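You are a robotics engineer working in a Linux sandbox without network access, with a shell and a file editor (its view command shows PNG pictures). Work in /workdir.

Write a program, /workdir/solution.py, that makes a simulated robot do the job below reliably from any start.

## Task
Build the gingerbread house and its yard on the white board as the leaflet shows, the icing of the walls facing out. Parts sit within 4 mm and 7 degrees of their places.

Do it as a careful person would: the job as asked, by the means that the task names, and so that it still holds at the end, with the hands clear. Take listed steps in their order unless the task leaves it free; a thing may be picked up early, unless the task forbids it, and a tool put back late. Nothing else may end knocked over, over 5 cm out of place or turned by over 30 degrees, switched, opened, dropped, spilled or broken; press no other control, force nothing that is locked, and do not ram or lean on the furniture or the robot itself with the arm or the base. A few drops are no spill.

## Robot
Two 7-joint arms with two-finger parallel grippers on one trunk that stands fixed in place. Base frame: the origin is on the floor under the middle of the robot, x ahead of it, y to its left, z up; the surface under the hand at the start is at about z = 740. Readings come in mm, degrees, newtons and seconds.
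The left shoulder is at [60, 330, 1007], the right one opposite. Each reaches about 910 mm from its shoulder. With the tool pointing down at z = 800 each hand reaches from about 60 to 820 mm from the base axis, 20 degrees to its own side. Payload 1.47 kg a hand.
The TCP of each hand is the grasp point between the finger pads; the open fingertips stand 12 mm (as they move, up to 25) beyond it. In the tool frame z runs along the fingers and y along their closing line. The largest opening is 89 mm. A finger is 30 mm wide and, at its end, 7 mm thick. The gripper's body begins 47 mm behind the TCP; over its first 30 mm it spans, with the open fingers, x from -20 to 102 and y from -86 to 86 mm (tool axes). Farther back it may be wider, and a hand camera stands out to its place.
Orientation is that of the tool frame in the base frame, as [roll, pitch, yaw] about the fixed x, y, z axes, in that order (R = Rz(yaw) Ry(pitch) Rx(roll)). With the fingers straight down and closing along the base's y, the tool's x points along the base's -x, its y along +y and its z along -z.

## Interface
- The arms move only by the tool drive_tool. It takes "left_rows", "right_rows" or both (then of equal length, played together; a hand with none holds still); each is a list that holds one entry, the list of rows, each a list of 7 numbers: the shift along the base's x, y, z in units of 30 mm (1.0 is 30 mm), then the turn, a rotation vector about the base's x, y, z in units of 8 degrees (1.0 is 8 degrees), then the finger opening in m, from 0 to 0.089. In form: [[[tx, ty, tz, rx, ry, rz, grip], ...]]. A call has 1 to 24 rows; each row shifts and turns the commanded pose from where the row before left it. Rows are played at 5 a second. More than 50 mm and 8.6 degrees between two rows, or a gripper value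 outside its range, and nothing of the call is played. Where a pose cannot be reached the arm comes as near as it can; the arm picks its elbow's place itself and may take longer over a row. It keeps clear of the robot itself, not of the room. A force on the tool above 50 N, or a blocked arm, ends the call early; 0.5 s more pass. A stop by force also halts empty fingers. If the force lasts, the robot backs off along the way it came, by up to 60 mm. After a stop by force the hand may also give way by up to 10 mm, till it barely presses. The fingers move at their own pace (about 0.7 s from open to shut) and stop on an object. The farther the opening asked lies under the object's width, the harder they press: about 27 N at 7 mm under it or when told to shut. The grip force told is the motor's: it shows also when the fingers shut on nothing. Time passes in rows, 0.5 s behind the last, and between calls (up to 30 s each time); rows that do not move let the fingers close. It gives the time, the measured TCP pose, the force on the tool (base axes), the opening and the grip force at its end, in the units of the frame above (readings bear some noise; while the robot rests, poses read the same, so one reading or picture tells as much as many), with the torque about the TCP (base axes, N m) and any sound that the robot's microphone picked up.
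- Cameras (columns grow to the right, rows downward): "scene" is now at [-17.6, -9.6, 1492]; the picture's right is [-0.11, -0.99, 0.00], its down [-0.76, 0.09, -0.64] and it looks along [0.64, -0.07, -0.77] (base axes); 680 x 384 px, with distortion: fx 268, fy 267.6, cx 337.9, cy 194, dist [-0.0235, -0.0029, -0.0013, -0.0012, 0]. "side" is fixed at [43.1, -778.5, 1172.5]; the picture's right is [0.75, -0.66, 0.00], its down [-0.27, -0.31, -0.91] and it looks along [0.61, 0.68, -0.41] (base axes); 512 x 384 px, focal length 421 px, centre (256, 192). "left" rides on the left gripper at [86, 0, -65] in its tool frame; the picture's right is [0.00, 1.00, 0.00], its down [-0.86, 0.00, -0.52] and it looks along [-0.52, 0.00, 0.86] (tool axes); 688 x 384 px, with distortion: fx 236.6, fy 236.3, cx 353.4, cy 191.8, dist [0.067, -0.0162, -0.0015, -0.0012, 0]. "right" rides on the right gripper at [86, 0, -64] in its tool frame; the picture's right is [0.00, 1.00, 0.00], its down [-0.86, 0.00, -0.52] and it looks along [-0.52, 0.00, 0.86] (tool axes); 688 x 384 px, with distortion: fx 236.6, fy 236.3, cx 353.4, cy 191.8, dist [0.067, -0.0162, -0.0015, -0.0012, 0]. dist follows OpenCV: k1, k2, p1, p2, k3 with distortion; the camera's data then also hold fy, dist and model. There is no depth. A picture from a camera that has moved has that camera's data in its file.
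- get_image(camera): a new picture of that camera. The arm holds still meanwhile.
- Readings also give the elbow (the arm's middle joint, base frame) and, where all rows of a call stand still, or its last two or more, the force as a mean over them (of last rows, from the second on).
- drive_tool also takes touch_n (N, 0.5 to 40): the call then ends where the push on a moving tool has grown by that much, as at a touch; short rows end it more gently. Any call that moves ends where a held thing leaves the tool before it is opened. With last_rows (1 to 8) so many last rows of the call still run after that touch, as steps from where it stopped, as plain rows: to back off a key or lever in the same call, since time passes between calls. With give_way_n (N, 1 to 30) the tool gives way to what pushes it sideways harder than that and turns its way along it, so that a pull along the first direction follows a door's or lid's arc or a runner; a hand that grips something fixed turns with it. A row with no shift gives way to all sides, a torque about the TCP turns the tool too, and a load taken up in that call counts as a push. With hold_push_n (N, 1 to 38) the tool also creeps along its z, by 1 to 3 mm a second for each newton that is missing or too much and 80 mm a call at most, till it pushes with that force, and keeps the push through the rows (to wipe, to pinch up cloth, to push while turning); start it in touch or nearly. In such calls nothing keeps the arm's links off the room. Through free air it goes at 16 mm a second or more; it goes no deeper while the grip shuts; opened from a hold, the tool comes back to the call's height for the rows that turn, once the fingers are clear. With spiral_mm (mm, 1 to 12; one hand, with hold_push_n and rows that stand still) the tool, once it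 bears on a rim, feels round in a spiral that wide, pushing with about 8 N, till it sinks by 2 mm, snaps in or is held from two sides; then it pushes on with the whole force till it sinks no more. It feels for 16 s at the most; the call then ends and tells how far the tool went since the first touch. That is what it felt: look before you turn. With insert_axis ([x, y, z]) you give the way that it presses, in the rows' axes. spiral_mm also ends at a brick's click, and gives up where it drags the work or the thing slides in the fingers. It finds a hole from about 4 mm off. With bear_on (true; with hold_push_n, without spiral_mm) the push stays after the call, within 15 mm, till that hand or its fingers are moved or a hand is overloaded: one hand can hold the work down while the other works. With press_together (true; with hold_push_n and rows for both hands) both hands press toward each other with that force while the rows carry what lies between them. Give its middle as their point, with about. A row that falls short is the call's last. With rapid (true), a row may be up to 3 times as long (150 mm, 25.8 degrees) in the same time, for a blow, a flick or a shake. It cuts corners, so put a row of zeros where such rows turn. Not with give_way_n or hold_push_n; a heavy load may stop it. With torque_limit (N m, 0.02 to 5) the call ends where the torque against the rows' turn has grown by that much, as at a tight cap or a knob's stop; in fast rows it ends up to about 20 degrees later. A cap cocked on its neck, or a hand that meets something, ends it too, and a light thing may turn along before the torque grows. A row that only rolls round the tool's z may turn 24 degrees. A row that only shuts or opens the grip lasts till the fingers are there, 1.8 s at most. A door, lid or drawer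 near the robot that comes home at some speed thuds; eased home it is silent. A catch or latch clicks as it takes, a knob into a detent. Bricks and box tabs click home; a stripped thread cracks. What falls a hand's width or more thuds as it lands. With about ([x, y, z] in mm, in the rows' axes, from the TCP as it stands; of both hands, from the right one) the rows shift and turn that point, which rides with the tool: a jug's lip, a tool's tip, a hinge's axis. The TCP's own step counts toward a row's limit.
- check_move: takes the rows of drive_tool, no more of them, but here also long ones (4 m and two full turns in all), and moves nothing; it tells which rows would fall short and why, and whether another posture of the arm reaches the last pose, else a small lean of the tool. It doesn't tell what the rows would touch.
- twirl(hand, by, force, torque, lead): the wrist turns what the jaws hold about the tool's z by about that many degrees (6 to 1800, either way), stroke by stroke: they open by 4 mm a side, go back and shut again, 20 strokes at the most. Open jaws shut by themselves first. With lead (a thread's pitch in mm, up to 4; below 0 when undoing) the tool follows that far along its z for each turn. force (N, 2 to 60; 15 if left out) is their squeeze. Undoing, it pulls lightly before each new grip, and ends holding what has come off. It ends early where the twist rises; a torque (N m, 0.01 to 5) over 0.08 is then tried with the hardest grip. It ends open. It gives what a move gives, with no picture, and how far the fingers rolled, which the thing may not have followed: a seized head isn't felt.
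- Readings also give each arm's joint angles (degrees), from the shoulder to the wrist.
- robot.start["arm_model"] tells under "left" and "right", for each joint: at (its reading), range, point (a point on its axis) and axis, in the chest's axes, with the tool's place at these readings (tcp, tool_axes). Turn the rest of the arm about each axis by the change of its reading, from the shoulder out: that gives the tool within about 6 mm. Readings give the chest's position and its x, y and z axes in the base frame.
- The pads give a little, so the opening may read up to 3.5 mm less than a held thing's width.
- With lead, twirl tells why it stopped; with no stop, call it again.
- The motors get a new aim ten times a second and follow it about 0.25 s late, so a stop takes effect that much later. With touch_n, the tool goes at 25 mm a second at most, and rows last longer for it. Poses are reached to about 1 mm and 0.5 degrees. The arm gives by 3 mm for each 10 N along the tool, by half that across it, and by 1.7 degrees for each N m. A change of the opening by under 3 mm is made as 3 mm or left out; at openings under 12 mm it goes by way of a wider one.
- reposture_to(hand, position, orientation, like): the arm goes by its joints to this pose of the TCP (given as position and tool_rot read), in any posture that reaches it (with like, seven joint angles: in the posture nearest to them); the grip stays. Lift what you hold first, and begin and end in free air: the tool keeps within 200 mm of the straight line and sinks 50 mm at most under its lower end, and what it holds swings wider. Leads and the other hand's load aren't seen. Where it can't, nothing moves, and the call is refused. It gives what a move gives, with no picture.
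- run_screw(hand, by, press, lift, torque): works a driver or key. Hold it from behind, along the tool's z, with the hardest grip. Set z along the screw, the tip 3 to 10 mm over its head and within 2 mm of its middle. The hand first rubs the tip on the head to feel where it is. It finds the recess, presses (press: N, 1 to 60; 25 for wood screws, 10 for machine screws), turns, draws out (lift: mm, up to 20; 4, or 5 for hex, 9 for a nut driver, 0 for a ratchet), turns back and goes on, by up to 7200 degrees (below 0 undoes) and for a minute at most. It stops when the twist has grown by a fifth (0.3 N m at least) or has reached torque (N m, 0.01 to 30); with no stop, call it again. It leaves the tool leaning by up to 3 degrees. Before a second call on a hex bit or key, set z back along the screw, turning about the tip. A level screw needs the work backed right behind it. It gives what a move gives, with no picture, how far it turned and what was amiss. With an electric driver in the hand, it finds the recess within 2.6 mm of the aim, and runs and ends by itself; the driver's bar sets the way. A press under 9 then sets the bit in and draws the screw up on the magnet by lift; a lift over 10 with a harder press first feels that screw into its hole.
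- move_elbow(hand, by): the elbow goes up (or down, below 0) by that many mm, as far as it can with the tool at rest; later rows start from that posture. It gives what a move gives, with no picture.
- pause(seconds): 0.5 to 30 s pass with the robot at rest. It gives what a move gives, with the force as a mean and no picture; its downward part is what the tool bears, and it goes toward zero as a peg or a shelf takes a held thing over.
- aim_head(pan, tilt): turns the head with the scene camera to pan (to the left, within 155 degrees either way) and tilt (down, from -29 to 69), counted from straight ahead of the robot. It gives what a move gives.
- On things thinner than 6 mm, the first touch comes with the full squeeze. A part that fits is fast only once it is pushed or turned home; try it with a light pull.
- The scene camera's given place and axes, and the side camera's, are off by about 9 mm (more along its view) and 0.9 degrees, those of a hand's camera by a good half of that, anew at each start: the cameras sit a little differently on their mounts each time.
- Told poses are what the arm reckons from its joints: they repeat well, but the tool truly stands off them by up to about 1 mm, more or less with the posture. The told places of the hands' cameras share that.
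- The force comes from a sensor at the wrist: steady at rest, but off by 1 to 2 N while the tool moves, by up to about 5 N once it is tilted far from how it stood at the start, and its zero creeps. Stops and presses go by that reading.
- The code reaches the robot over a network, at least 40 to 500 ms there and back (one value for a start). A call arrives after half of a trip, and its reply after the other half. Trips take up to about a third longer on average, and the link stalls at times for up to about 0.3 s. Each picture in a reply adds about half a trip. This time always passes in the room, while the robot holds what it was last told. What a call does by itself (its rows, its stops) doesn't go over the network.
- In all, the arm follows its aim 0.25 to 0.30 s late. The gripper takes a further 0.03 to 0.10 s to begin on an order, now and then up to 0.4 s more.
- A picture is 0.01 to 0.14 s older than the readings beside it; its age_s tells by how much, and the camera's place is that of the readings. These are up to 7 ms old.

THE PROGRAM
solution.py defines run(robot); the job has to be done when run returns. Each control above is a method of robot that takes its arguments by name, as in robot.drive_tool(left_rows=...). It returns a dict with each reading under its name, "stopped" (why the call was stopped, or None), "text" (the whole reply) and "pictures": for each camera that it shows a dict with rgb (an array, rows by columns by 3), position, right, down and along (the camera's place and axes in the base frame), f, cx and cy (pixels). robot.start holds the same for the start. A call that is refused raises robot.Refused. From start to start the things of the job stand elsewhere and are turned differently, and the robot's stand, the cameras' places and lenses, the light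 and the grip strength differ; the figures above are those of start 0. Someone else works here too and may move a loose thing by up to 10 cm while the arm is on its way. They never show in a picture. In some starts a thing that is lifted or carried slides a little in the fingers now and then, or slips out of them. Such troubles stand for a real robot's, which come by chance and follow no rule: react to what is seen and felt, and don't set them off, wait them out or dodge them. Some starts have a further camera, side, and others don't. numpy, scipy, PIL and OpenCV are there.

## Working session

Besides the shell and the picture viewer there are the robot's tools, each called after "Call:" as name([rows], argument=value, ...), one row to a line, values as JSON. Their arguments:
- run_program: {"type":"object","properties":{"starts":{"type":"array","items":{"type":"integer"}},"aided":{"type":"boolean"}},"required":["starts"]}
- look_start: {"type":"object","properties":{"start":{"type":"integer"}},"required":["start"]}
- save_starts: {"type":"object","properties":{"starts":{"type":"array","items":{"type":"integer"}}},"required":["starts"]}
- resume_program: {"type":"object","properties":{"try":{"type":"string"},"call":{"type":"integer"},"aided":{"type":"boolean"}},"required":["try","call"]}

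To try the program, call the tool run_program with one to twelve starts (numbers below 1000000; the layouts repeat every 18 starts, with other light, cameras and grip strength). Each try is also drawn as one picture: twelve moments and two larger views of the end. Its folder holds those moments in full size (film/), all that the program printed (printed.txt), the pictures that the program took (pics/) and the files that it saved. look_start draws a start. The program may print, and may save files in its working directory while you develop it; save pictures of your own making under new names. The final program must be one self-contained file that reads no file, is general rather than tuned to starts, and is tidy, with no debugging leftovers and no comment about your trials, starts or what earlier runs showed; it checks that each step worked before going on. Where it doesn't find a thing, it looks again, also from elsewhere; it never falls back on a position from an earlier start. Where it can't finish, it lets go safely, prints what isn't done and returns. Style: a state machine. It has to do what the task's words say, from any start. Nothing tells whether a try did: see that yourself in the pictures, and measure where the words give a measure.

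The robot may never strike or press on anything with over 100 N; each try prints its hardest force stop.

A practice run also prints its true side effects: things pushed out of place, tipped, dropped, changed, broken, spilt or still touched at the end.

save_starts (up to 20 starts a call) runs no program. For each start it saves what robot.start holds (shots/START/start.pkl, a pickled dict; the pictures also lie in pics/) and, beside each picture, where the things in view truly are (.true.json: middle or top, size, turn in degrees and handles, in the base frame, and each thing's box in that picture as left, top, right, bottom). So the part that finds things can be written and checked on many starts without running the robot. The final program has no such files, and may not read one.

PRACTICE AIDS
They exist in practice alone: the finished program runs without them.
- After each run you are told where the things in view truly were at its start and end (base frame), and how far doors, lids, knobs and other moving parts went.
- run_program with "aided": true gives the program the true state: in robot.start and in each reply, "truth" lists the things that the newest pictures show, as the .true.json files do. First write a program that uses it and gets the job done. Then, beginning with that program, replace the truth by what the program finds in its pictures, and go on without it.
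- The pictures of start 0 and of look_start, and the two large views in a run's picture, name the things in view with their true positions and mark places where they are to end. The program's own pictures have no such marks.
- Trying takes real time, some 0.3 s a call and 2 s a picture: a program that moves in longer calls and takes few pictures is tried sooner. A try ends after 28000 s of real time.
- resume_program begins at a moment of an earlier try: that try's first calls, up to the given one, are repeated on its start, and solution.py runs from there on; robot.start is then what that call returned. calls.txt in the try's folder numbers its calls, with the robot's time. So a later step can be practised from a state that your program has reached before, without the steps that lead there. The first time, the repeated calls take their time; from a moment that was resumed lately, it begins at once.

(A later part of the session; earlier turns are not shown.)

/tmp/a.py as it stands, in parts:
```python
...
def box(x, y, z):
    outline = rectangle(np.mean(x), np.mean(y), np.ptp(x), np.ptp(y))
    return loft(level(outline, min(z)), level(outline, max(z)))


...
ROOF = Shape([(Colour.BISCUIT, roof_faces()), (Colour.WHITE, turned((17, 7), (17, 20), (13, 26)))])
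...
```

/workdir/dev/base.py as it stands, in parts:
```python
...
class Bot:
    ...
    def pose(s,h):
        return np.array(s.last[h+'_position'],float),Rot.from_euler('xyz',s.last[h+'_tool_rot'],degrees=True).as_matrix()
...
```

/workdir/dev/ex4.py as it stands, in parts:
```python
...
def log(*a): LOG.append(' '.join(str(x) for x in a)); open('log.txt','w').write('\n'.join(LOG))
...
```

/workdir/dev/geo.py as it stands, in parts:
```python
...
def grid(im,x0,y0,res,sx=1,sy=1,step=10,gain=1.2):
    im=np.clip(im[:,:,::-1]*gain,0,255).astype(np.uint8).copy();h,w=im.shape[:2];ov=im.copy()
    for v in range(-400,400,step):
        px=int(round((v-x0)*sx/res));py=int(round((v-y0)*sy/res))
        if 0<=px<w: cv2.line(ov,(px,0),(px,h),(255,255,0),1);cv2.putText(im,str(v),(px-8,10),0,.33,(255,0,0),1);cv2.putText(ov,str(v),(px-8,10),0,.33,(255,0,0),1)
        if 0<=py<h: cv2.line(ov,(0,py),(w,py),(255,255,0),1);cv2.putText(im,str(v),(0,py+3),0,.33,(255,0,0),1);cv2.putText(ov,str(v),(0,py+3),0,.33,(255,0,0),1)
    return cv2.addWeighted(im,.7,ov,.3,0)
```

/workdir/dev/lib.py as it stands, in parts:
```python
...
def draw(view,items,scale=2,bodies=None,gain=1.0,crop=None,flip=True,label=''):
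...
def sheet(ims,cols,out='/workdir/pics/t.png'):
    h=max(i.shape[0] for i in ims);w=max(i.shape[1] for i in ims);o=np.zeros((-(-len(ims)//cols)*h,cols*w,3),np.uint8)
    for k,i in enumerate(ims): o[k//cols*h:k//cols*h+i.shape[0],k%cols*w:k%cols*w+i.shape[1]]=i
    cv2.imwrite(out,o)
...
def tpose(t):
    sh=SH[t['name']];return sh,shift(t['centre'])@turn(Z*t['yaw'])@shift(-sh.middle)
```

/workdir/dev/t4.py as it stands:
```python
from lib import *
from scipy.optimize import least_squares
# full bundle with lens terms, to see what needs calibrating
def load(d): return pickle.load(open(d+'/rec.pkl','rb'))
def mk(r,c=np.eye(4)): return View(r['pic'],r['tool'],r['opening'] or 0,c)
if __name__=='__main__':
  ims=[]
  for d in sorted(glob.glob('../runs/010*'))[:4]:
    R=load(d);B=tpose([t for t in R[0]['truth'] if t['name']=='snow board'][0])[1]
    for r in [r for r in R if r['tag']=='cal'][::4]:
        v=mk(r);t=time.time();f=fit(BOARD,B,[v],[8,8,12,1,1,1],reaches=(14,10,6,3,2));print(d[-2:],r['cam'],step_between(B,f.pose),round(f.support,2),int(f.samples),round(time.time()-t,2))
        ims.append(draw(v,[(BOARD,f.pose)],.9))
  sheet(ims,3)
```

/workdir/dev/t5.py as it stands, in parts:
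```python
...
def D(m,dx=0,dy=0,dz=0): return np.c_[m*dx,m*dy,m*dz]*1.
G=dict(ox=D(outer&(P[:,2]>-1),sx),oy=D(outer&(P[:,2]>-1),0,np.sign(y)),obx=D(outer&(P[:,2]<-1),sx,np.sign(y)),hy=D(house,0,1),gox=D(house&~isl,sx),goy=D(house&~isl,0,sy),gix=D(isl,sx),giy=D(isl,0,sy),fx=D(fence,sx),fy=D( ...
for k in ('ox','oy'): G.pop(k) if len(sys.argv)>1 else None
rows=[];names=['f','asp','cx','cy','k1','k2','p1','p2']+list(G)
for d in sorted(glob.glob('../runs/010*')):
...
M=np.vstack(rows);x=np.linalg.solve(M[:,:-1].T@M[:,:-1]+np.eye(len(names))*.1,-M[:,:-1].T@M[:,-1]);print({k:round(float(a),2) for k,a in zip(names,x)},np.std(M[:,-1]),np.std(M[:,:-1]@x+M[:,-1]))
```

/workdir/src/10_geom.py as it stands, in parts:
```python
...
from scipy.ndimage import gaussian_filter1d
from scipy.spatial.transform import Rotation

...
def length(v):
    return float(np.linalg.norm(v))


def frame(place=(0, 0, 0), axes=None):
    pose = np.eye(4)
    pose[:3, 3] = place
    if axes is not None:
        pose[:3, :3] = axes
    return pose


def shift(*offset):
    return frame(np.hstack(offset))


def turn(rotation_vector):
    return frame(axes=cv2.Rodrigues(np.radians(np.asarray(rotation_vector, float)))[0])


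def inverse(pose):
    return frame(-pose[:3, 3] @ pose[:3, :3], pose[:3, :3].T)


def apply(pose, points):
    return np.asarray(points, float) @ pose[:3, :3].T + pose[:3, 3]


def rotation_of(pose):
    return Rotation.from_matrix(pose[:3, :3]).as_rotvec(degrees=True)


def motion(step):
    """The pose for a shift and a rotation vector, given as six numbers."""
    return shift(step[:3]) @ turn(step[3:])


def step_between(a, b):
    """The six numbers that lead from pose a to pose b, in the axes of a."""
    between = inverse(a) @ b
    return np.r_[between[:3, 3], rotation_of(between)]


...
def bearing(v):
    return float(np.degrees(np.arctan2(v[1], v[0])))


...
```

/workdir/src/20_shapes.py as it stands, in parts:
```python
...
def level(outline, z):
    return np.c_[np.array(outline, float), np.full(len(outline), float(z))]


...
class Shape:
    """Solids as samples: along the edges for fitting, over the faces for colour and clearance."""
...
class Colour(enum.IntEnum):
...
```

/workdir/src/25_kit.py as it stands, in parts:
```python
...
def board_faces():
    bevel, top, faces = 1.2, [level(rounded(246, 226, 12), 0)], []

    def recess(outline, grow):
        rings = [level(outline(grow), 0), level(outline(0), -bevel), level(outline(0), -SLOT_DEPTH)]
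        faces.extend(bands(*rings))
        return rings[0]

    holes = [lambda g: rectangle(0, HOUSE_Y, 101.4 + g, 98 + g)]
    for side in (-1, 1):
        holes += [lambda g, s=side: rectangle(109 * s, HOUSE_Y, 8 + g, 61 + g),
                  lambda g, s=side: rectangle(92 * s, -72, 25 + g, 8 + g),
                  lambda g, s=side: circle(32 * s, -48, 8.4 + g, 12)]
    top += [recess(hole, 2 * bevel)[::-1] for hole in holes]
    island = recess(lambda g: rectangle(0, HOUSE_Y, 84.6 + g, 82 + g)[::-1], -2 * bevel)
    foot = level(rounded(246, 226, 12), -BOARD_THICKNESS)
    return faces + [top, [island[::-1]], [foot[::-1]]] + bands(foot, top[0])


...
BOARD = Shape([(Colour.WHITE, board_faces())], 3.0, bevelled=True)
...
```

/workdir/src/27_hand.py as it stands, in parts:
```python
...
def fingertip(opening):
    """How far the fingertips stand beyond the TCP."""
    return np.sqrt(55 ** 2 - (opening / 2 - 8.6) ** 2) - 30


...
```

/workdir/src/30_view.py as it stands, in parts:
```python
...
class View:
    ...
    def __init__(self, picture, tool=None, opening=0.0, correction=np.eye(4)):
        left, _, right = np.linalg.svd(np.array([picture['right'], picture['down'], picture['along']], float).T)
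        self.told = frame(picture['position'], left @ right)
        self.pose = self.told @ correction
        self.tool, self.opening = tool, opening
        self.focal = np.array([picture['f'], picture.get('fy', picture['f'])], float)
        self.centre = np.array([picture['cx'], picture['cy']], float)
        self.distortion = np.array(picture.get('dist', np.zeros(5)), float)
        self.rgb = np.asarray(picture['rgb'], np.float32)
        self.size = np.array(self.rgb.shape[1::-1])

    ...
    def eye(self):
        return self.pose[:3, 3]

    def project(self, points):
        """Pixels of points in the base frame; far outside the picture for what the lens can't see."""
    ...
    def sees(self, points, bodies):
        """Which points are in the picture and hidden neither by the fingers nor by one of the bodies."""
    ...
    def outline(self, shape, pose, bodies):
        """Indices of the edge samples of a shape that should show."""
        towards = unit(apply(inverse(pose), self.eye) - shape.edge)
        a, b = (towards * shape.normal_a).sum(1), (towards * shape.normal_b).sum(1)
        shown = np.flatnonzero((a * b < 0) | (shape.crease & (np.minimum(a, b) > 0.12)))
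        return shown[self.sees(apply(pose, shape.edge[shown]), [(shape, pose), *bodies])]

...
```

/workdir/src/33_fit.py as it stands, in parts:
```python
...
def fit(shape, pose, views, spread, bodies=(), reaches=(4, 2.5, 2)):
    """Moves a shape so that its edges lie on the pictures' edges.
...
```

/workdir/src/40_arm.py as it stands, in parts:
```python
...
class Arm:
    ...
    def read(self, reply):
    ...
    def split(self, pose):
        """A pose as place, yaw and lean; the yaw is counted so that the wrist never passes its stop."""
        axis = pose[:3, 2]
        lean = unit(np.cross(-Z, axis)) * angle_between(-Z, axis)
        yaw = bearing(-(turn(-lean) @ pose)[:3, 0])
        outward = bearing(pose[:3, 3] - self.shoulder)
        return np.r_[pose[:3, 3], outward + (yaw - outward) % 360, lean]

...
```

```bash
cd /workdir/dev; sed -i "s/names=\['f','asp','cx','cy'/names=['f','asp','u0','v0'/" t5.py; sed -i "s/bz=D(~outer&(P\[:,2\]<-.5),0,0,1))/bz=D(~outer\&(P[:,2]<-.5),0,0,1),bw=np.where(np.abs(BOARD.normal_a[:,2:])>.99,BOARD.normal_b,BOARD.normal_a)*[-1.41,-1.41,0]*(~outer\&(P[:,2]>-.01))[:,None])/" t5.py; cat >> t5.py <<'E'
pr=np.r_[[1e6]*2,0,0,[1e6]*4,np.ones(len(G))*.1];x=np.linalg.solve(M[:,:-1].T@M[:,:-1]+np.diag(pr),-M[:,:-1].T@M[:,-1]);print({k:round(float(a),2) for k,a in zip(names,x)},np.std(M[:,:-1]@x+M[:,-1]))
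E
python3 t5.py 1;python3 t5.py
```

```text
{'f': 0.06, 'asp': 0.04, 'u0': 0.01, 'v0': 0.02, 'k1': 0.24, 'k2': -0.07, 'p1': 0.09, 'p2': 0.05, 'obx': 0.0, 'hy': -0.07, 'gox': -0.16, 'goy': -0.01, 'gix': 0.09, 'giy': -0.0, 'fx': -0.09, 'fy': -0.04, 'fw': -0.1, 'fl': 0.04, 'tx': -0.08, 'ty': 0.02, 'tl': -0.03, 'tw': -0.11, 'cx': -0.01, 'cy': -0.04, 'cr': -0.08, 'bz': -0.44, 'bw': -0.03} 0.18600890038960333 0.15008590324404605
{'f': 0.0, 'asp': 0.0, 'u0': -0.32, 'v0': -0.38, 'k1': 0.0, 'k2': 0.0, 'p1': 0.0, 'p2': 0.0, 'obx': 0.0, 'hy': -0.06, 'gox': -0.18, 'goy': -0.02, 'gix': 0.08, 'giy': -0.01, 'fx': -0.08, 'fy': -0.03, 'fw': -0.1, 'fl': 0.04, 'tx': -0.08, 'ty': 0.02, 'tl': -0.03, 'tw': -0.1, 'cx': -0.02, 'cy': -0.01, 'cr': -0.08, 'bz': -0.48, 'bw': 0.01} 0.15075132529542729
{'f': 0.05, 'asp': 0.03, 'u0': 0.01, 'v0': -0.03, 'k1': 0.18, 'k2': -0.08, 'p1': 0.07, 'p2': 0.06, 'ox': 2.21, 'oy': 2.04, 'obx': 0.0, 'hy': 0.65, 'gox': 0.74, 'goy': 0.87, 'gix': 0.85, 'giy': 0.73, 'fx': 1.87, 'fy': 0.68, 'fw': -0.03, 'fl': 0.59, 'tx': 1.57, 'ty': -1.27, 'tl': 0.2, 'tw': -0.03, 'cx': 0.56, 'cy': -0.89, 'cr': -0.0, 'bz': -0.46, 'bw': -0.01} 0.18600890038960333 0.14960799495110277
{'f': 0.0, 'asp': 0.0, 'u0': -0.33, 'v0': -0.35, 'k1': 0.0, 'k2': -0.0, 'p1': 0.0, 'p2': 0.0, 'ox': 2.71, 'oy': 2.49, 'obx': 0.0, 'hy': 0.83, 'gox': 0.94, 'goy': 1.06, 'gix': 1.01, 'giy': 0.89, 'fx': 2.32, 'fy': 0.85, 'fw': -0.01, 'fl': 0.71, 'tx': 1.95, 'ty': -1.57, 'tl': 0.25, 'tw': -0.01, 'cx': 0.69, 'cy': -1.06, 'cr': 0.01, 'bz': -0.5, 'bw': 0.03} 0.14993332668642914
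```

```bash
cd /workdir/src; python3 - <<'E'
s=open('25_kit.py').read()
s=s.replace("level(outline(0), -bevel)","level(outline(0), -1.7)").replace("101.4 + g, 98 + g","101 + g, 98 + g").replace("84.6 + g","84.8 + g").replace("HOUSE_Y, 8 + g, 61 + g","HOUSE_Y, 7.8 + g, 61 + g").replace("25 + g, 8 + g","25 + g, 7.8 + g").replace("8.4 + g, 12","8.25 + g, 12")
open('25_kit.py','w').write(s)
s=open('30_view.py').read()
s=s.replace("np.array([picture['cx'], picture['cy']], float)","np.array([picture['cx'], picture['cy']]) - 0.4").replace("> 0.12","> 0.08")
open('30_view.py','w').write(s)
E
cat >> 33_fit.py <<'E'
def calibrate(views, fits):
    """Finds how a hand's camera really sits, from the board as it was fitted in several pictures.

    Returns the correction to the told camera pose, the board's pose, and each picture's misfit.
    """
    first = level_pose(fits[0].pose)
    arm_noise = np.diag(np.square([0.3, 0.3, 0.3, 0.08, 0.08, 0.08]))
    scales = [np.linalg.cholesky(np.linalg.inv(np.linalg.inv(found.information + 1e-3 * np.eye(6)) + arm_noise)).T
              for found in fits]

    def board(guess):
        return first @ motion(np.r_[guess[6:9], 0, 0, guess[9]])

    def misfits(guess):
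        return np.array([scale @ step_between(board(guess), view.told @ motion(guess[:6]) @ inverse(view.pose) @ found.pose)
                         for view, found, scale in zip(views, fits, scales)])

    best = least_squares(lambda guess: np.r_[misfits(guess).ravel(), guess[:6] / (6, 6, 12, 1, 1, 1)], np.zeros(10)).x
    return motion(best[:6]), board(best), np.linalg.norm(misfits(best), axis=1)


E
cat >> 10_geom.py <<'E'
def level_pose(pose):
    return shift(pose[:3, 3]) @ turn(Z * bearing(pose[:3, 0]))


E
sed -i 's/^from scipy.spatial/from scipy.optimize import least_squares\nfrom scipy.spatial/' 10_geom.py
cd ../dev; cat > t6.py <<'E'
from t4 import *
def pad(w,side): return Shape([(Colour.OTHER,box((-15,15),(side*w/2,side*(w/2+6)),(fingertip(w)-30,fingertip(w))))],1.)
CAL={};S=[];ims=[]
for d in sorted(glob.glob('../runs/010*'))+['../runs/009_start51']:
    R=load(d);B=tpose([t for t in R[0]['truth'] if t['name']=='snow board'][0])[1]
    for h in('left','right'):
        rs=[r for r in R if r['tag']=='cal' and r['cam']==h];V=[mk(r) for r in rs];F=[fit(BOARD,B,[v],[8,8,12,1,1,1],reaches=(14,10,6,3,2)) for v in V]
        C,Bd,m=calibrate(V,F);CAL[d,h]=(C,Bd);M=inverse(V[0].tool)@V[0].told@C
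        print(d[-2:],h[0],step_between(np.eye(4),C),step_between(B,Bd)[[0,1,2,5]],m.round(1),'mount',M[:3,3],rotation_of(M))
pickle.dump(CAL,open('cal.pkl','wb'))
E
python3 t6.py
```

```text
36 l [  1.98  -3.28 -10.63   0.23  -0.15  -0.32] [-0.23  0.91  0.46  0.21] [0.8 1.5 1.2 0.2 1.1 1.5] mount [ 94.73   2.14 -71.71] [-23.92 -24.35  87.37]
36 r [-2.43 -4.38  9.96 -0.23 -0.2  -0.15] [-2.05  1.8   0.18 -0.18] [ 5.4  8.   6.1  4.8  4.4 20.6] mount [ 84.25  -2.61 -53.74] [-24.25 -24.72  87.49]
37 l [-0.01 -1.92 10.82 -0.03 -0.04  0.12] [-1.63  1.91  0.64  0.19] [1.4 2.1 1.4 1.4 2.1 2.2] mount [ 82.26  -0.97 -54.68] [-24.47 -24.52  87.78]
37 r [ 4.   -4.27  0.13  0.59  0.23 -0.08] [ 0.04 -0.18 -0.56  0.15] [2.2 0.6 1.3 1.3 0.9 0.7] mount [ 88.81   2.02 -61.43] [-24.04 -23.92  87.4 ]
39 l [ 1.05  2.86  3.66 -0.04 -0.38  0.04] [-0.06 -0.89  0.44  0.32] [0.8 1.4 1.3 0.8 0.7 1.3] mount [ 81.35   2.49 -64.16] [-24.09 -24.56  87.79]
39 r [-4.92  3.85 -0.12 -0.4  -0.47  1.04] [-1.17  1.21 -0.38 -0.17] [ 3.9 27.8  4.3  5.1  5.4  4.3] mount [ 82.92  -4.84 -66.11] [-24.69 -24.91  88.59]
42 l [-2.95  2.18  3.2   0.18 -0.46  0.03] [-0.26 -0.63 -0.49  0.02] [2.5 0.7 1.1 1.  1.4 0.8] mount [ 82.5   -2.94 -63.09] [-24.   -24.54  87.95]
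42 r [ 1.25 -4.16  9.85 -0.06 -0.09  0.3 ] [ 0.21 -0.17  0.03  0.1 ] [1.1 1.6 1.2 1.1 1.7 1. ] mount [ 83.75   1.   -53.5 ] [-24.44 -24.54  87.84]
43 l [  3.73  -1.83 -10.59   0.33   0.16  -0.35] [ 1.   -0.82  0.15  0.32] [0.7 1.4 0.7 0.8 1.4 2. ] mount [ 92.64   4.66 -73.41] [-24.22 -24.05  87.2 ]
43 r [ 0.71  4.74  7.    0.07 -0.51 -0.02] [ 1.05  0.42 -1.2   0.3 ] [0.9 0.7 0.8 1.2 0.8 0.6] mount [ 78.54  -0.16 -60.46] [-23.89 -24.8   87.58]
45 l [ 1.91  3.44  6.22 -0.07 -0.72 -0.1 ] [0.17 0.63 5.47 0.8 ] [13.9 11.7 15.7 12.9 12.6 24.8] mount [ 81.08   2.19 -60.98] [-23.9  -25.05  87.67]
45 r [-2.54 -2.41 -6.73 -0.31 -0.28  0.8 ] [-1.1  -0.58 -0.84  0.16] [0.9 1.1 1.  0.6 1.1 1.4] mount [ 90.91  -2.68 -68.48] [-24.48 -24.8   88.41]
46 l [ 1.5   1.51  1.64 -0.75 -0.52 -1.13] [1.05 0.78 9.34 1.2 ] [14.9 23.3 16.1 17.  18.2 20.3] mount [ 82.78   1.06 -65.41] [-24.22 -25.45  86.43]
46 r [4.55 6.04 2.49 0.34 0.16 0.91] [ 0.39  0.03 -0.12 -0.31] [ 1.2 14.   2.1  2.6  2.8  1.8] mount [ 79.58   5.16 -64.75] [-24.53 -23.81  88.36]
48 l [ 1.71 -0.81  1.33  0.28 -0.29  0.11] [-0.41 -1.39  0.13  0.24] [1.  0.8 1.9 0.8 1.  1.1] mount [ 85.41   2.57 -64.05] [-24.04 -24.42  87.82]
48 r [ 2.06 -3.03  1.31  0.01  0.16  0.41] [-0.11  0.29 -0.77  0.33] [1.4 1.3 0.5 0.8 0.9 1.6] mount [ 88.18   1.98 -60.89] [-24.51 -24.34  87.87]
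49 l [ -0.4   -0.31 -14.63   0.05   0.43   0.25] [-0.61 -0.94  0.83 -0.12] [1.1 1.5 0.8 1.  1.1 1.8] mount [ 91.71  -0.13 -76.1 ] [-24.81 -23.78  87.85]
49 r [  3.34   1.99 -12.75  -0.01  -0.12   0.52] [ 0.16 -0.23 -0.57 -0.14] [0.8 1.1 0.9 0.6 1.1 0.8] mount [ 90.91   3.61 -75.62] [-24.58 -24.4   88.28]
51 l [ 2.25 -0.99  6.04 -0.05 -0.36 -0.44] [-0.1  -1.27  0.53 -0.31] [2.4 1.1 0.7 1.1 2.2 1.1] mount [ 82.93   2.25 -58.66] [-24.23 -24.8   87.18]
51 r [-0.49 -3.06  0.87 -0.31  0.9  -0.7 ] [ 0.35 -0.89  4.92  0.7 ] [10.3  6.4  6.9  8.7 35.6  5. ] mount [ 87.9   -1.23 -62.02] [-25.13 -24.08  86.49]
```

```bash
cd /workdir/dev; cat > t7.py <<'E'
from t4 import *
CAL={}
for d in sorted(glob.glob('../runs/010*'))+['../runs/009_start51']:
    R=load(d);B=tpose([t for t in R[0]['truth'] if t['name']=='snow board'][0])[1]
    for h in('left','right'):
        rs=[r for r in R if r['tag']=='cal' and r['cam']==h];V=[mk(r) for r in rs];F=[fit(BOARD,B,[v],[8,8,12,1,1,1],reaches=(14,10,6,3,2)) for v in V]
        g=[i for i in range(6) if F[i].support>.8];C,Bd,m=calibrate([V[i] for i in g],[F[i] for i in g])
        V=[mk(r,C) for r in rs];F=[fit(BOARD,Bd,[v],[3,3,3,1,1,1]) for v in V];C,Bd,m=calibrate(V,F)
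        W=[]
        for v,f in zip(V,F):
            P=apply(f.pose,BOARD.skin[BOARD.skin_normal[:,2]>.99]);u=v.project(P[v.sees(P,[])]).round().astype(int);c=v.rgb[u[:,1],u[:,0]];W.append(np.median(c,0))
        W=np.array(W);CAL[d,h]=(C,Bd,W.mean(0));print(d[-2:],h[0],step_between(B,Bd)[[0,1,2,5]],m.max().round(1),'G',W[:,1].round(),'R/G',W[:,0]/W[:,1],'B/G',W[:,2]/W[:,1])
pickle.dump(CAL,open('cal.pkl','wb'))
E
python3 t7.py; cat > t8.py <<'E'
from t4 import *
CAL=pickle.load(open('cal.pkl','rb'));ims=[]
for d in sorted(glob.glob('../runs/010*'))[:6]:
    R=load(d);items=[tpose(t) for t in R[0]['truth']]
    for h,k in(('left',1),('right',4)):
        r=[r for r in R if r['tag']=='survey' and r['cam']==h][k];v=mk(r,CAL[d,h][0]);ims.append(draw(v,[],1,gain=1))
sheet(ims,3)
E
python3 t8.py
```

```text
36 l [-0.23  0.92  0.46  0.22] 1.5 G [208. 204. 197. 192. 205. 195.] R/G [1.   1.   1.01 1.   1.   1.01] B/G [0.99 0.99 0.99 0.99 0.99 0.99]
36 r [-0.04 -0.21  0.08  0.11] 1.2 G [223. 187. 202. 165. 172. 180.] R/G [1.02 1.02 1.01 1.02 1.01 1.02] B/G [0.97 0.97 0.97 0.97 0.97 0.97]
37 l [-1.63  1.91  0.64  0.19] 2.2 G [177. 197. 191. 186. 208. 211.] R/G [1.08 1.09 1.08 1.08 1.08 1.08] B/G [0.93 0.92 0.93 0.92 0.93 0.92]
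37 r [ 0.04 -0.18 -0.57  0.17] 2.1 G [225. 191. 205. 182. 179. 191.] R/G [1.02 1.03 1.03 1.03 1.03 1.03] B/G [0.98 0.98 0.98 0.98 0.98 0.98]
39 l [-0.05 -0.89  0.44  0.32] 1.4 G [202. 196. 215. 174. 222. 196.] R/G [1.04 1.05 1.04 1.05 1.05 1.05] B/G [0.98 0.98 0.98 0.98 0.98 0.98]
39 r [-0.66  0.31 -0.74  0.34] 1.2 G [211. 193. 203. 180. 197. 190.] R/G [1.02 1.02 1.02 1.02 1.02 1.02] B/G [0.98 0.98 0.98 0.98 0.98 0.98]
42 l [-0.27 -0.63 -0.48  0.01] 2.5 G [197. 191. 189. 197. 201. 193.] R/G [0.99 0.99 0.99 1.   1.   0.99] B/G [0.97 0.97 0.97 0.97 0.97 0.97]
42 r [ 0.21 -0.17  0.03  0.09] 1.6 G [192. 188. 191. 185. 186. 202.] R/G [0.99 0.99 0.99 0.99 0.99 0.99] B/G [1.   1.01 1.   0.99 1.   1.  ]
43 l [ 1.   -0.82  0.15  0.33] 2.1 G [209. 191. 202. 199. 211. 191.] R/G [0.98 0.98 0.98 0.98 0.98 0.98] B/G [0.98 0.97 0.97 0.97 0.97 0.97]
43 r [ 1.05  0.42 -1.2   0.3 ] 1.3 G [198. 194. 196. 171. 177. 201.] R/G [1.01 1.   1.01 1.01 1.   1.  ] B/G [0.97 0.97 0.97 0.97 0.97 0.98]
45 l [ 1.52 -0.41  0.01  0.09] 2.1 G [198. 210. 203. 198. 217. 212.] R/G [1.01 1.01 1.01 1.01 1.01 1.01] B/G [0.97 0.97 0.97 0.97 0.97 0.97]
45 r [-1.1  -0.58 -0.84  0.16] 1.4 G [249. 211. 230. 201. 220. 208.] R/G [0.97 0.97 0.97 0.97 0.97 0.97] B/G [1.01 1.   1.01 1.   1.01 1.  ]
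46 l [ 1.73  0.83 15.29  0.65] 20.5 G [183. 157. 190. 156. 190. 189.] R/G [0.93 0.93 0.93 0.94 0.93 0.93] B/G [1.03 1.03 1.03 1.03 1.03 1.02]
46 r [ 0.63 -0.29 -0.23 -0.08] 1.6 G [198. 202. 194. 181. 195. 202.] R/G [1.01 1.02 1.02 1.02 1.01 1.01] B/G [0.99 0.99 0.99 0.98 0.99 0.99]
48 l [-0.41 -1.39  0.13  0.24] 1.9 G [229. 203. 214. 188. 237. 195.] R/G [1.01 1.01 1.01 1.01 1.02 1.02] B/G [0.97 0.98 0.97 0.97 0.97 0.97]
48 r [-0.11  0.29 -0.77  0.33] 1.6 G [220. 213. 196. 188. 190. 203.] R/G [1.03 1.02 1.02 1.02 1.03 1.02] B/G [0.98 0.98 0.98 0.97 0.98 0.98]
49 l [-0.62 -0.94  0.83 -0.13] 1.8 G [212. 224. 222. 213. 220. 203.] R/G [1. 1. 1. 1. 1. 1.] B/G [0.97 0.97 0.97 0.97 0.97 0.97]
49 r [ 0.16 -0.23 -0.57 -0.15] 1.1 G [208. 197. 201. 177. 176. 194.] R/G [1.04 1.04 1.04 1.05 1.04 1.04] B/G [0.97 0.97 0.97 0.97 0.97 0.97]
51 l [-0.1  -1.27  0.53 -0.31] 2.4 G [220. 211. 234. 193. 224. 208.] R/G [0.99 0.99 0.99 0.99 0.99 0.99] B/G [1.   1.   1.   0.99 1.   1.  ]
51 r [-0.52 -0.07  0.55 -0.08] 2.8 G [193. 184. 175. 156. 167. 165.] R/G [1.01 1.01 1.01 1.01 1.01 1.01] B/G [0.98 0.99 0.99 0.98 0.99 0.99]
```

View /workdir/pics/t.png

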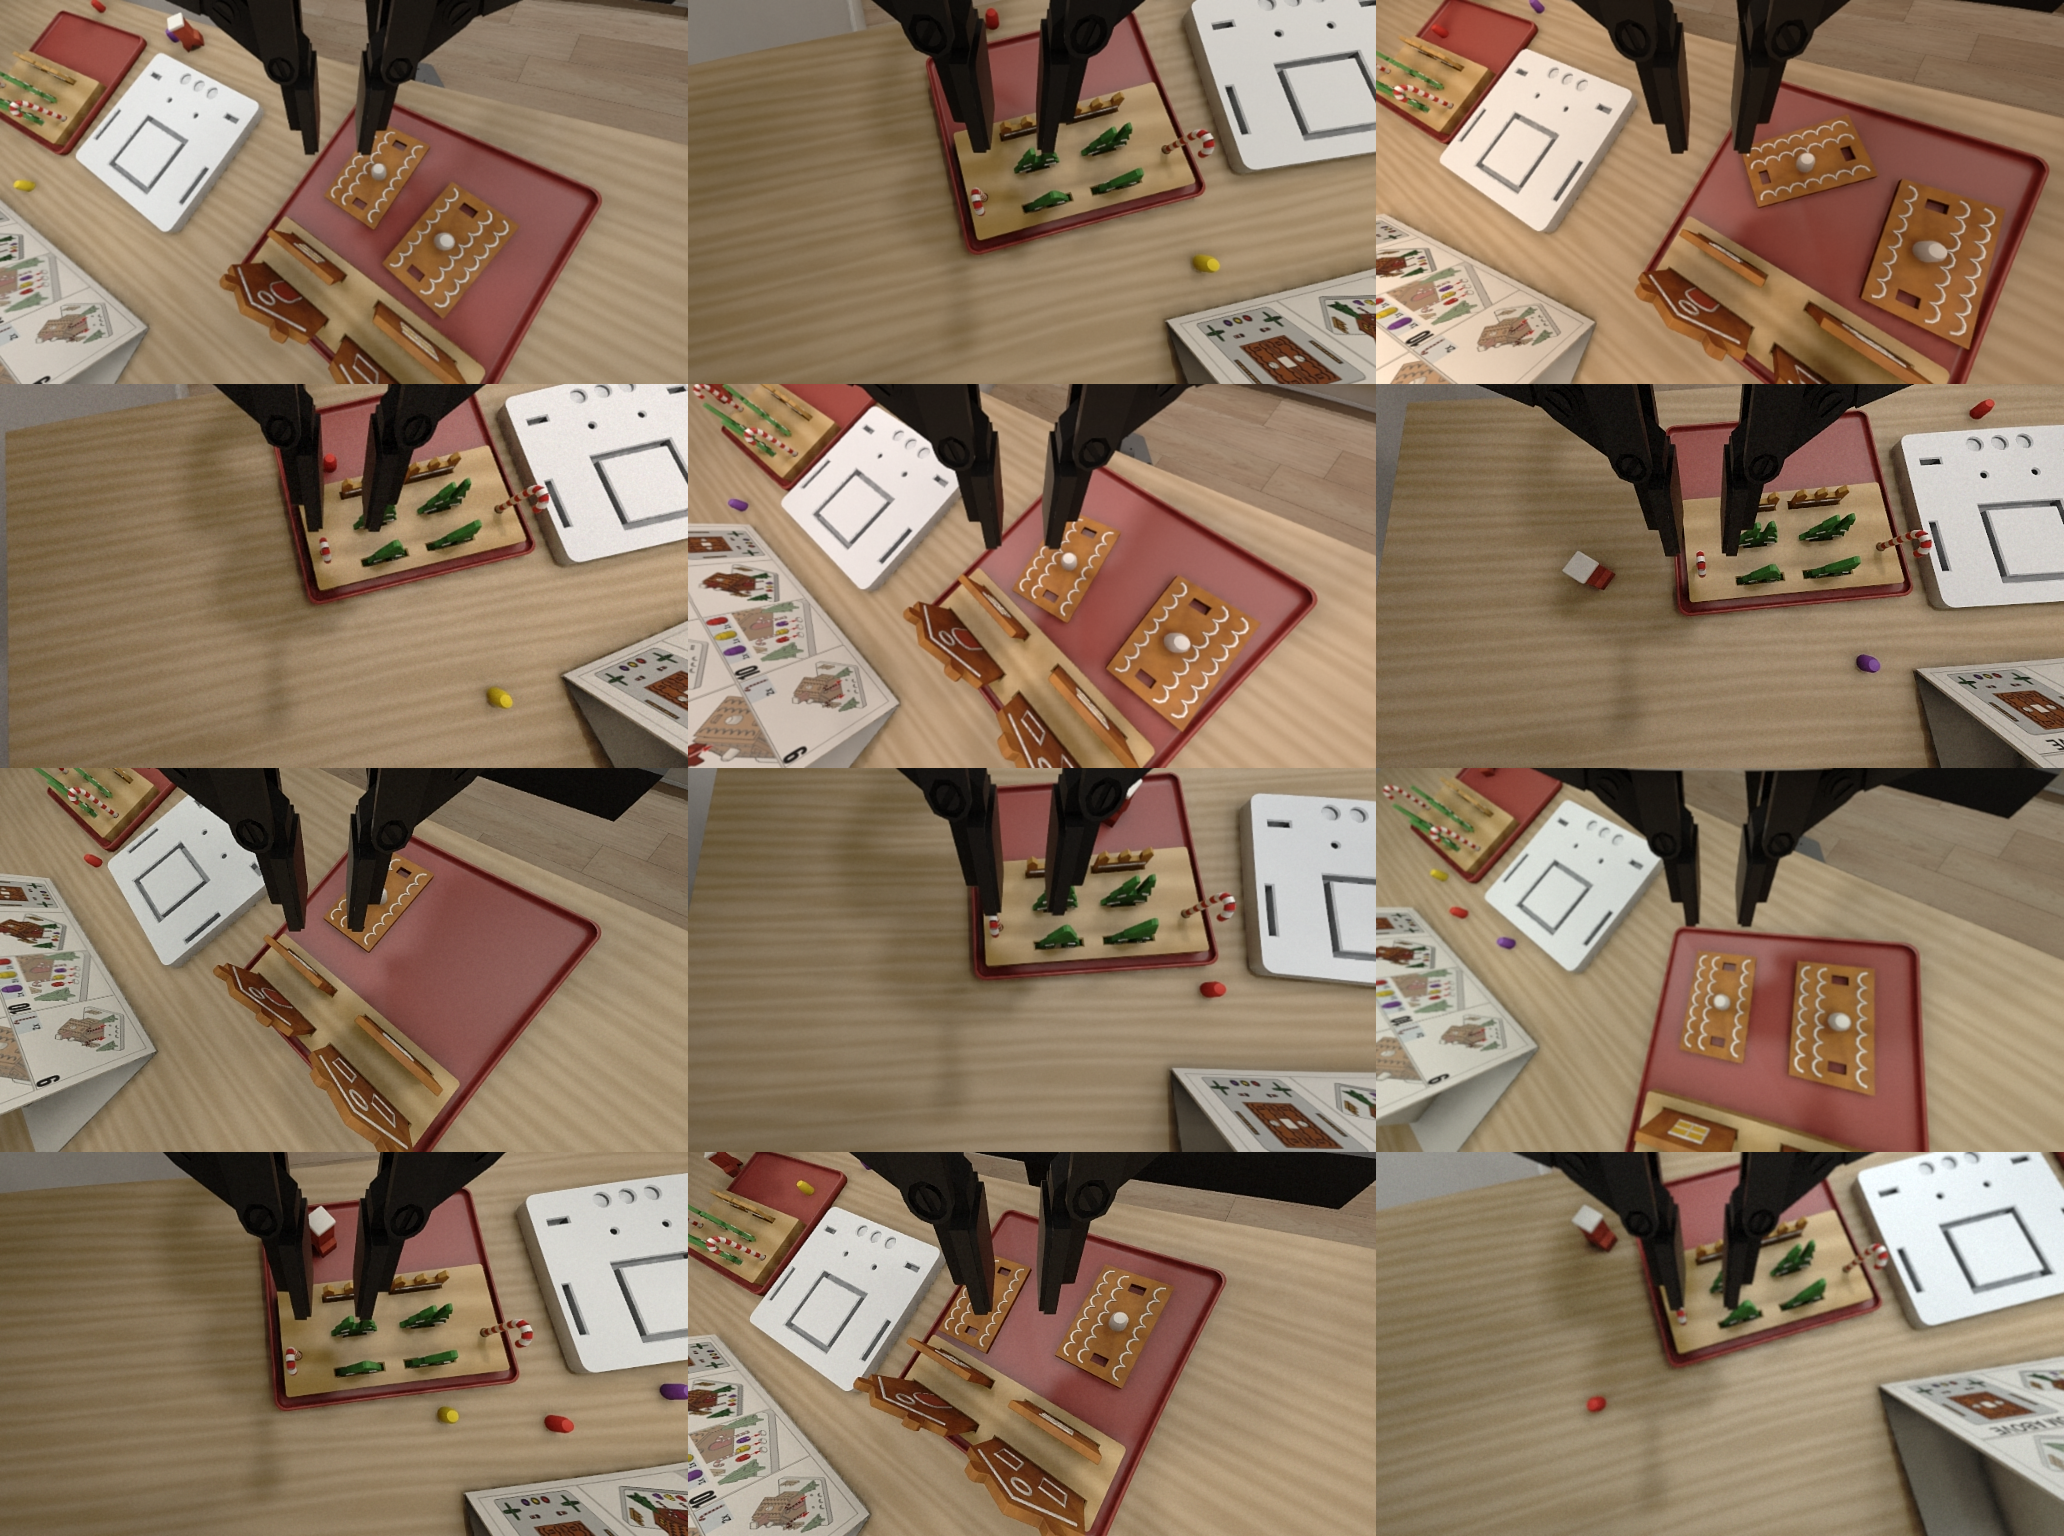

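```bash
cd /workdir/dev; cat > t9.py <<'E'
from t4 import *
CAL=pickle.load(open('cal.pkl','rb'));pts={};bg=[]
for d in sorted(glob.glob('../runs/010*'))+['../runs/009_start51']:
    R=load(d);T=R[0]['truth'];items=[tpose(t) for t in T]
    for r in R[1:]:
        h=r['cam']
        if (d[-2:],h)==('46','left'): continue
        v=mk(r,CAL[d,h][0]);w=CAL[d,h][2];im=cv2.GaussianBlur(v.rgb,(0,0),.7)/(w/w.mean())
        bg.append(im[::3,::3].reshape(-1,3))
        for t,(sh,P) in zip(T,items):
            if sh is ROOF or length(P[:3,3]-v.eye)>380: continue
            f=fit(sh,P,[v],[1,1,1,.5,.5,.5],[b for b in items if b[1] is not P],(2,))
            if f.support<.5: continue
            Q=apply(f.pose,sh.skin);ok=(((apply(inverse(f.pose),v.eye)-sh.skin)*sh.skin_normal).sum(1)>30);ok[ok]=v.sees(Q[ok],[b for b in items if b[1] is not P]+[(sh,f.pose)])
            ok&=sh.skin_colour==sh.skin_colour[0];u=v.project(Q[ok]).round().astype(int);pts.setdefault(t['name'].split()[-1],[]).append(im[u[:,1],u[:,0]])
def ab(c): c=c+4;return np.c_[np.log(c[:,0]/c[:,1]),np.log(c[:,1]/c[:,2])]
def hist(c,lab):
    c=np.vstack(c);c=c[c.max(1)>35];q=ab(c);H=np.histogram2d(q[:,1],q[:,0],bins=(120,150),range=((-1,2),(-1.25,2.5)))[0];H=np.log1p(H)/np.log1p(H.max());im=cv2.applyColorMap((H*255).astype(np.uint8),cv2.COLORMAP_TURBO);im[H==0]=0;im=cv2.resize(im,None,fx=4,fy=4,interpolation=0)
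    for a in np.arange(-1,2.6,.5): x=int((a+1.25)*160);cv2.line(im,(x,0),(x,480),(90,90,90));cv2.putText(im,str(a),(x,10),0,.4,(255,255,255));y=int((a+1)*160);cv2.line(im,(0,y),(600,y),(90,90,90));cv2.putText(im,str(a),(0,y),0,.4,(255,255,255))
    cv2.putText(im,lab,(200,40),0,.7,(255,255,255));return im
pts['gable']+=pts.pop('wall')
sheet([hist(bg,'all')]+[hist(c,k) for k,c in pts.items() if k!='board'],3)
E
python3 t9.py
```

```text
(no output)
```

View /workdir/pics/t.png

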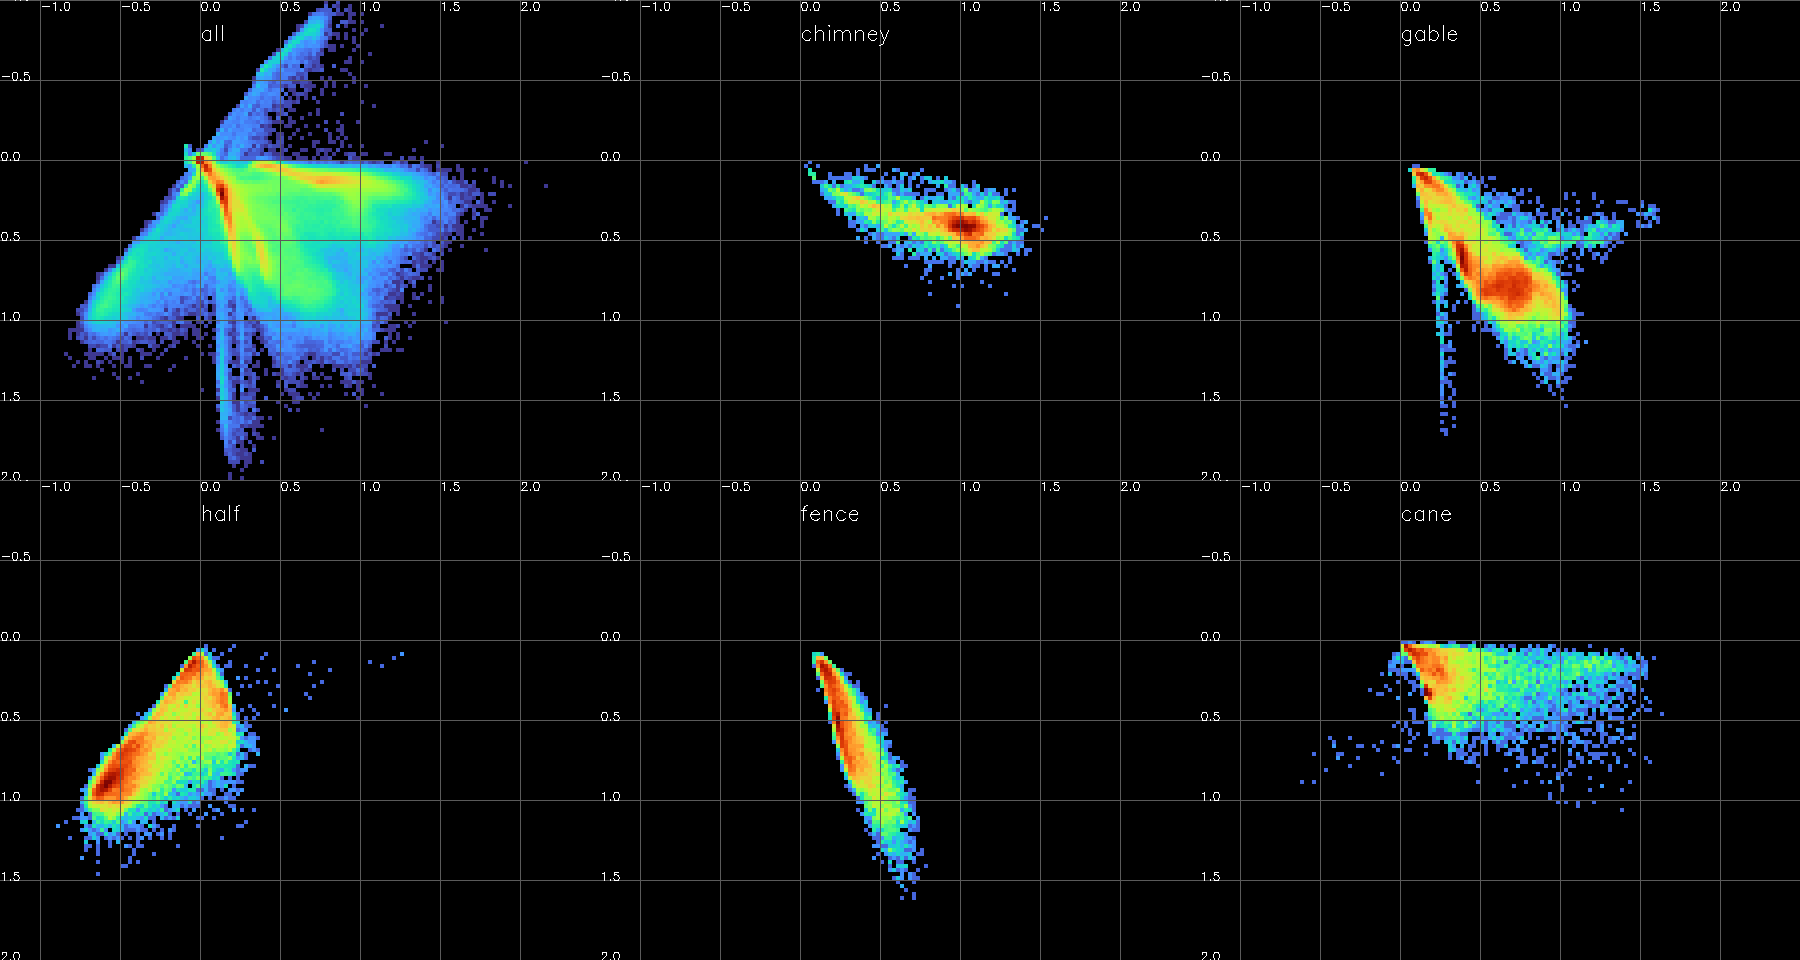

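```bash
cd /workdir/dev; cat > t10.py <<'E'
from t4 import *
import geo
CAL=pickle.load(open('cal.pkl','rb'));ims=[]
def ortho(v,T,x0,x1,y0,y1,res=.6):
    xx,yy=np.meshgrid(np.arange(x0,x1,res),np.arange(y1,y0,-res));Q=apply(T,np.stack([xx,yy,xx*0],-1))
    return geo.grid(cv2.remap(v.rgb,v.project(Q).astype(np.float32),None,cv2.INTER_CUBIC),x0,y1,res,1,-1,20,1.1)
d='../runs/010_start42';R=load(d);T=R[0]['truth']
def cen(ns): return np.mean([t['centre'] for t in T if t['name'] in ns],0)
S=lambda h,k:mk([r for r in R if r['tag']=='survey' and r['cam']==h][k],CAL[d,h][0])
L=frame(np.r_[cen(['door gable','window gable','gingerbread wall'])[:2],761])@turn(Z*-91);Rr=frame(np.r_[cen(['tree lower half'])[:2],761])@turn(Z*-90)
ims=[ortho(S('left',4),L,-180,180,-260,100),ortho(S('left',3),L@shift(0,0,-9),-180,180,-260,100),ortho(S('left',1),L@shift(0,0,-9),-180,180,-260,100),ortho(S('right',4),Rr,-180,180,-260,100),ortho(S('right',3),Rr@shift(0,0,-9),-180,180,-260,100),ortho(S('right',2),Rr@shift(0,0,-9),-180,180,-260,100)]
sheet(ims,3)
E
python3 t10.py
```

```text
(no output)
```

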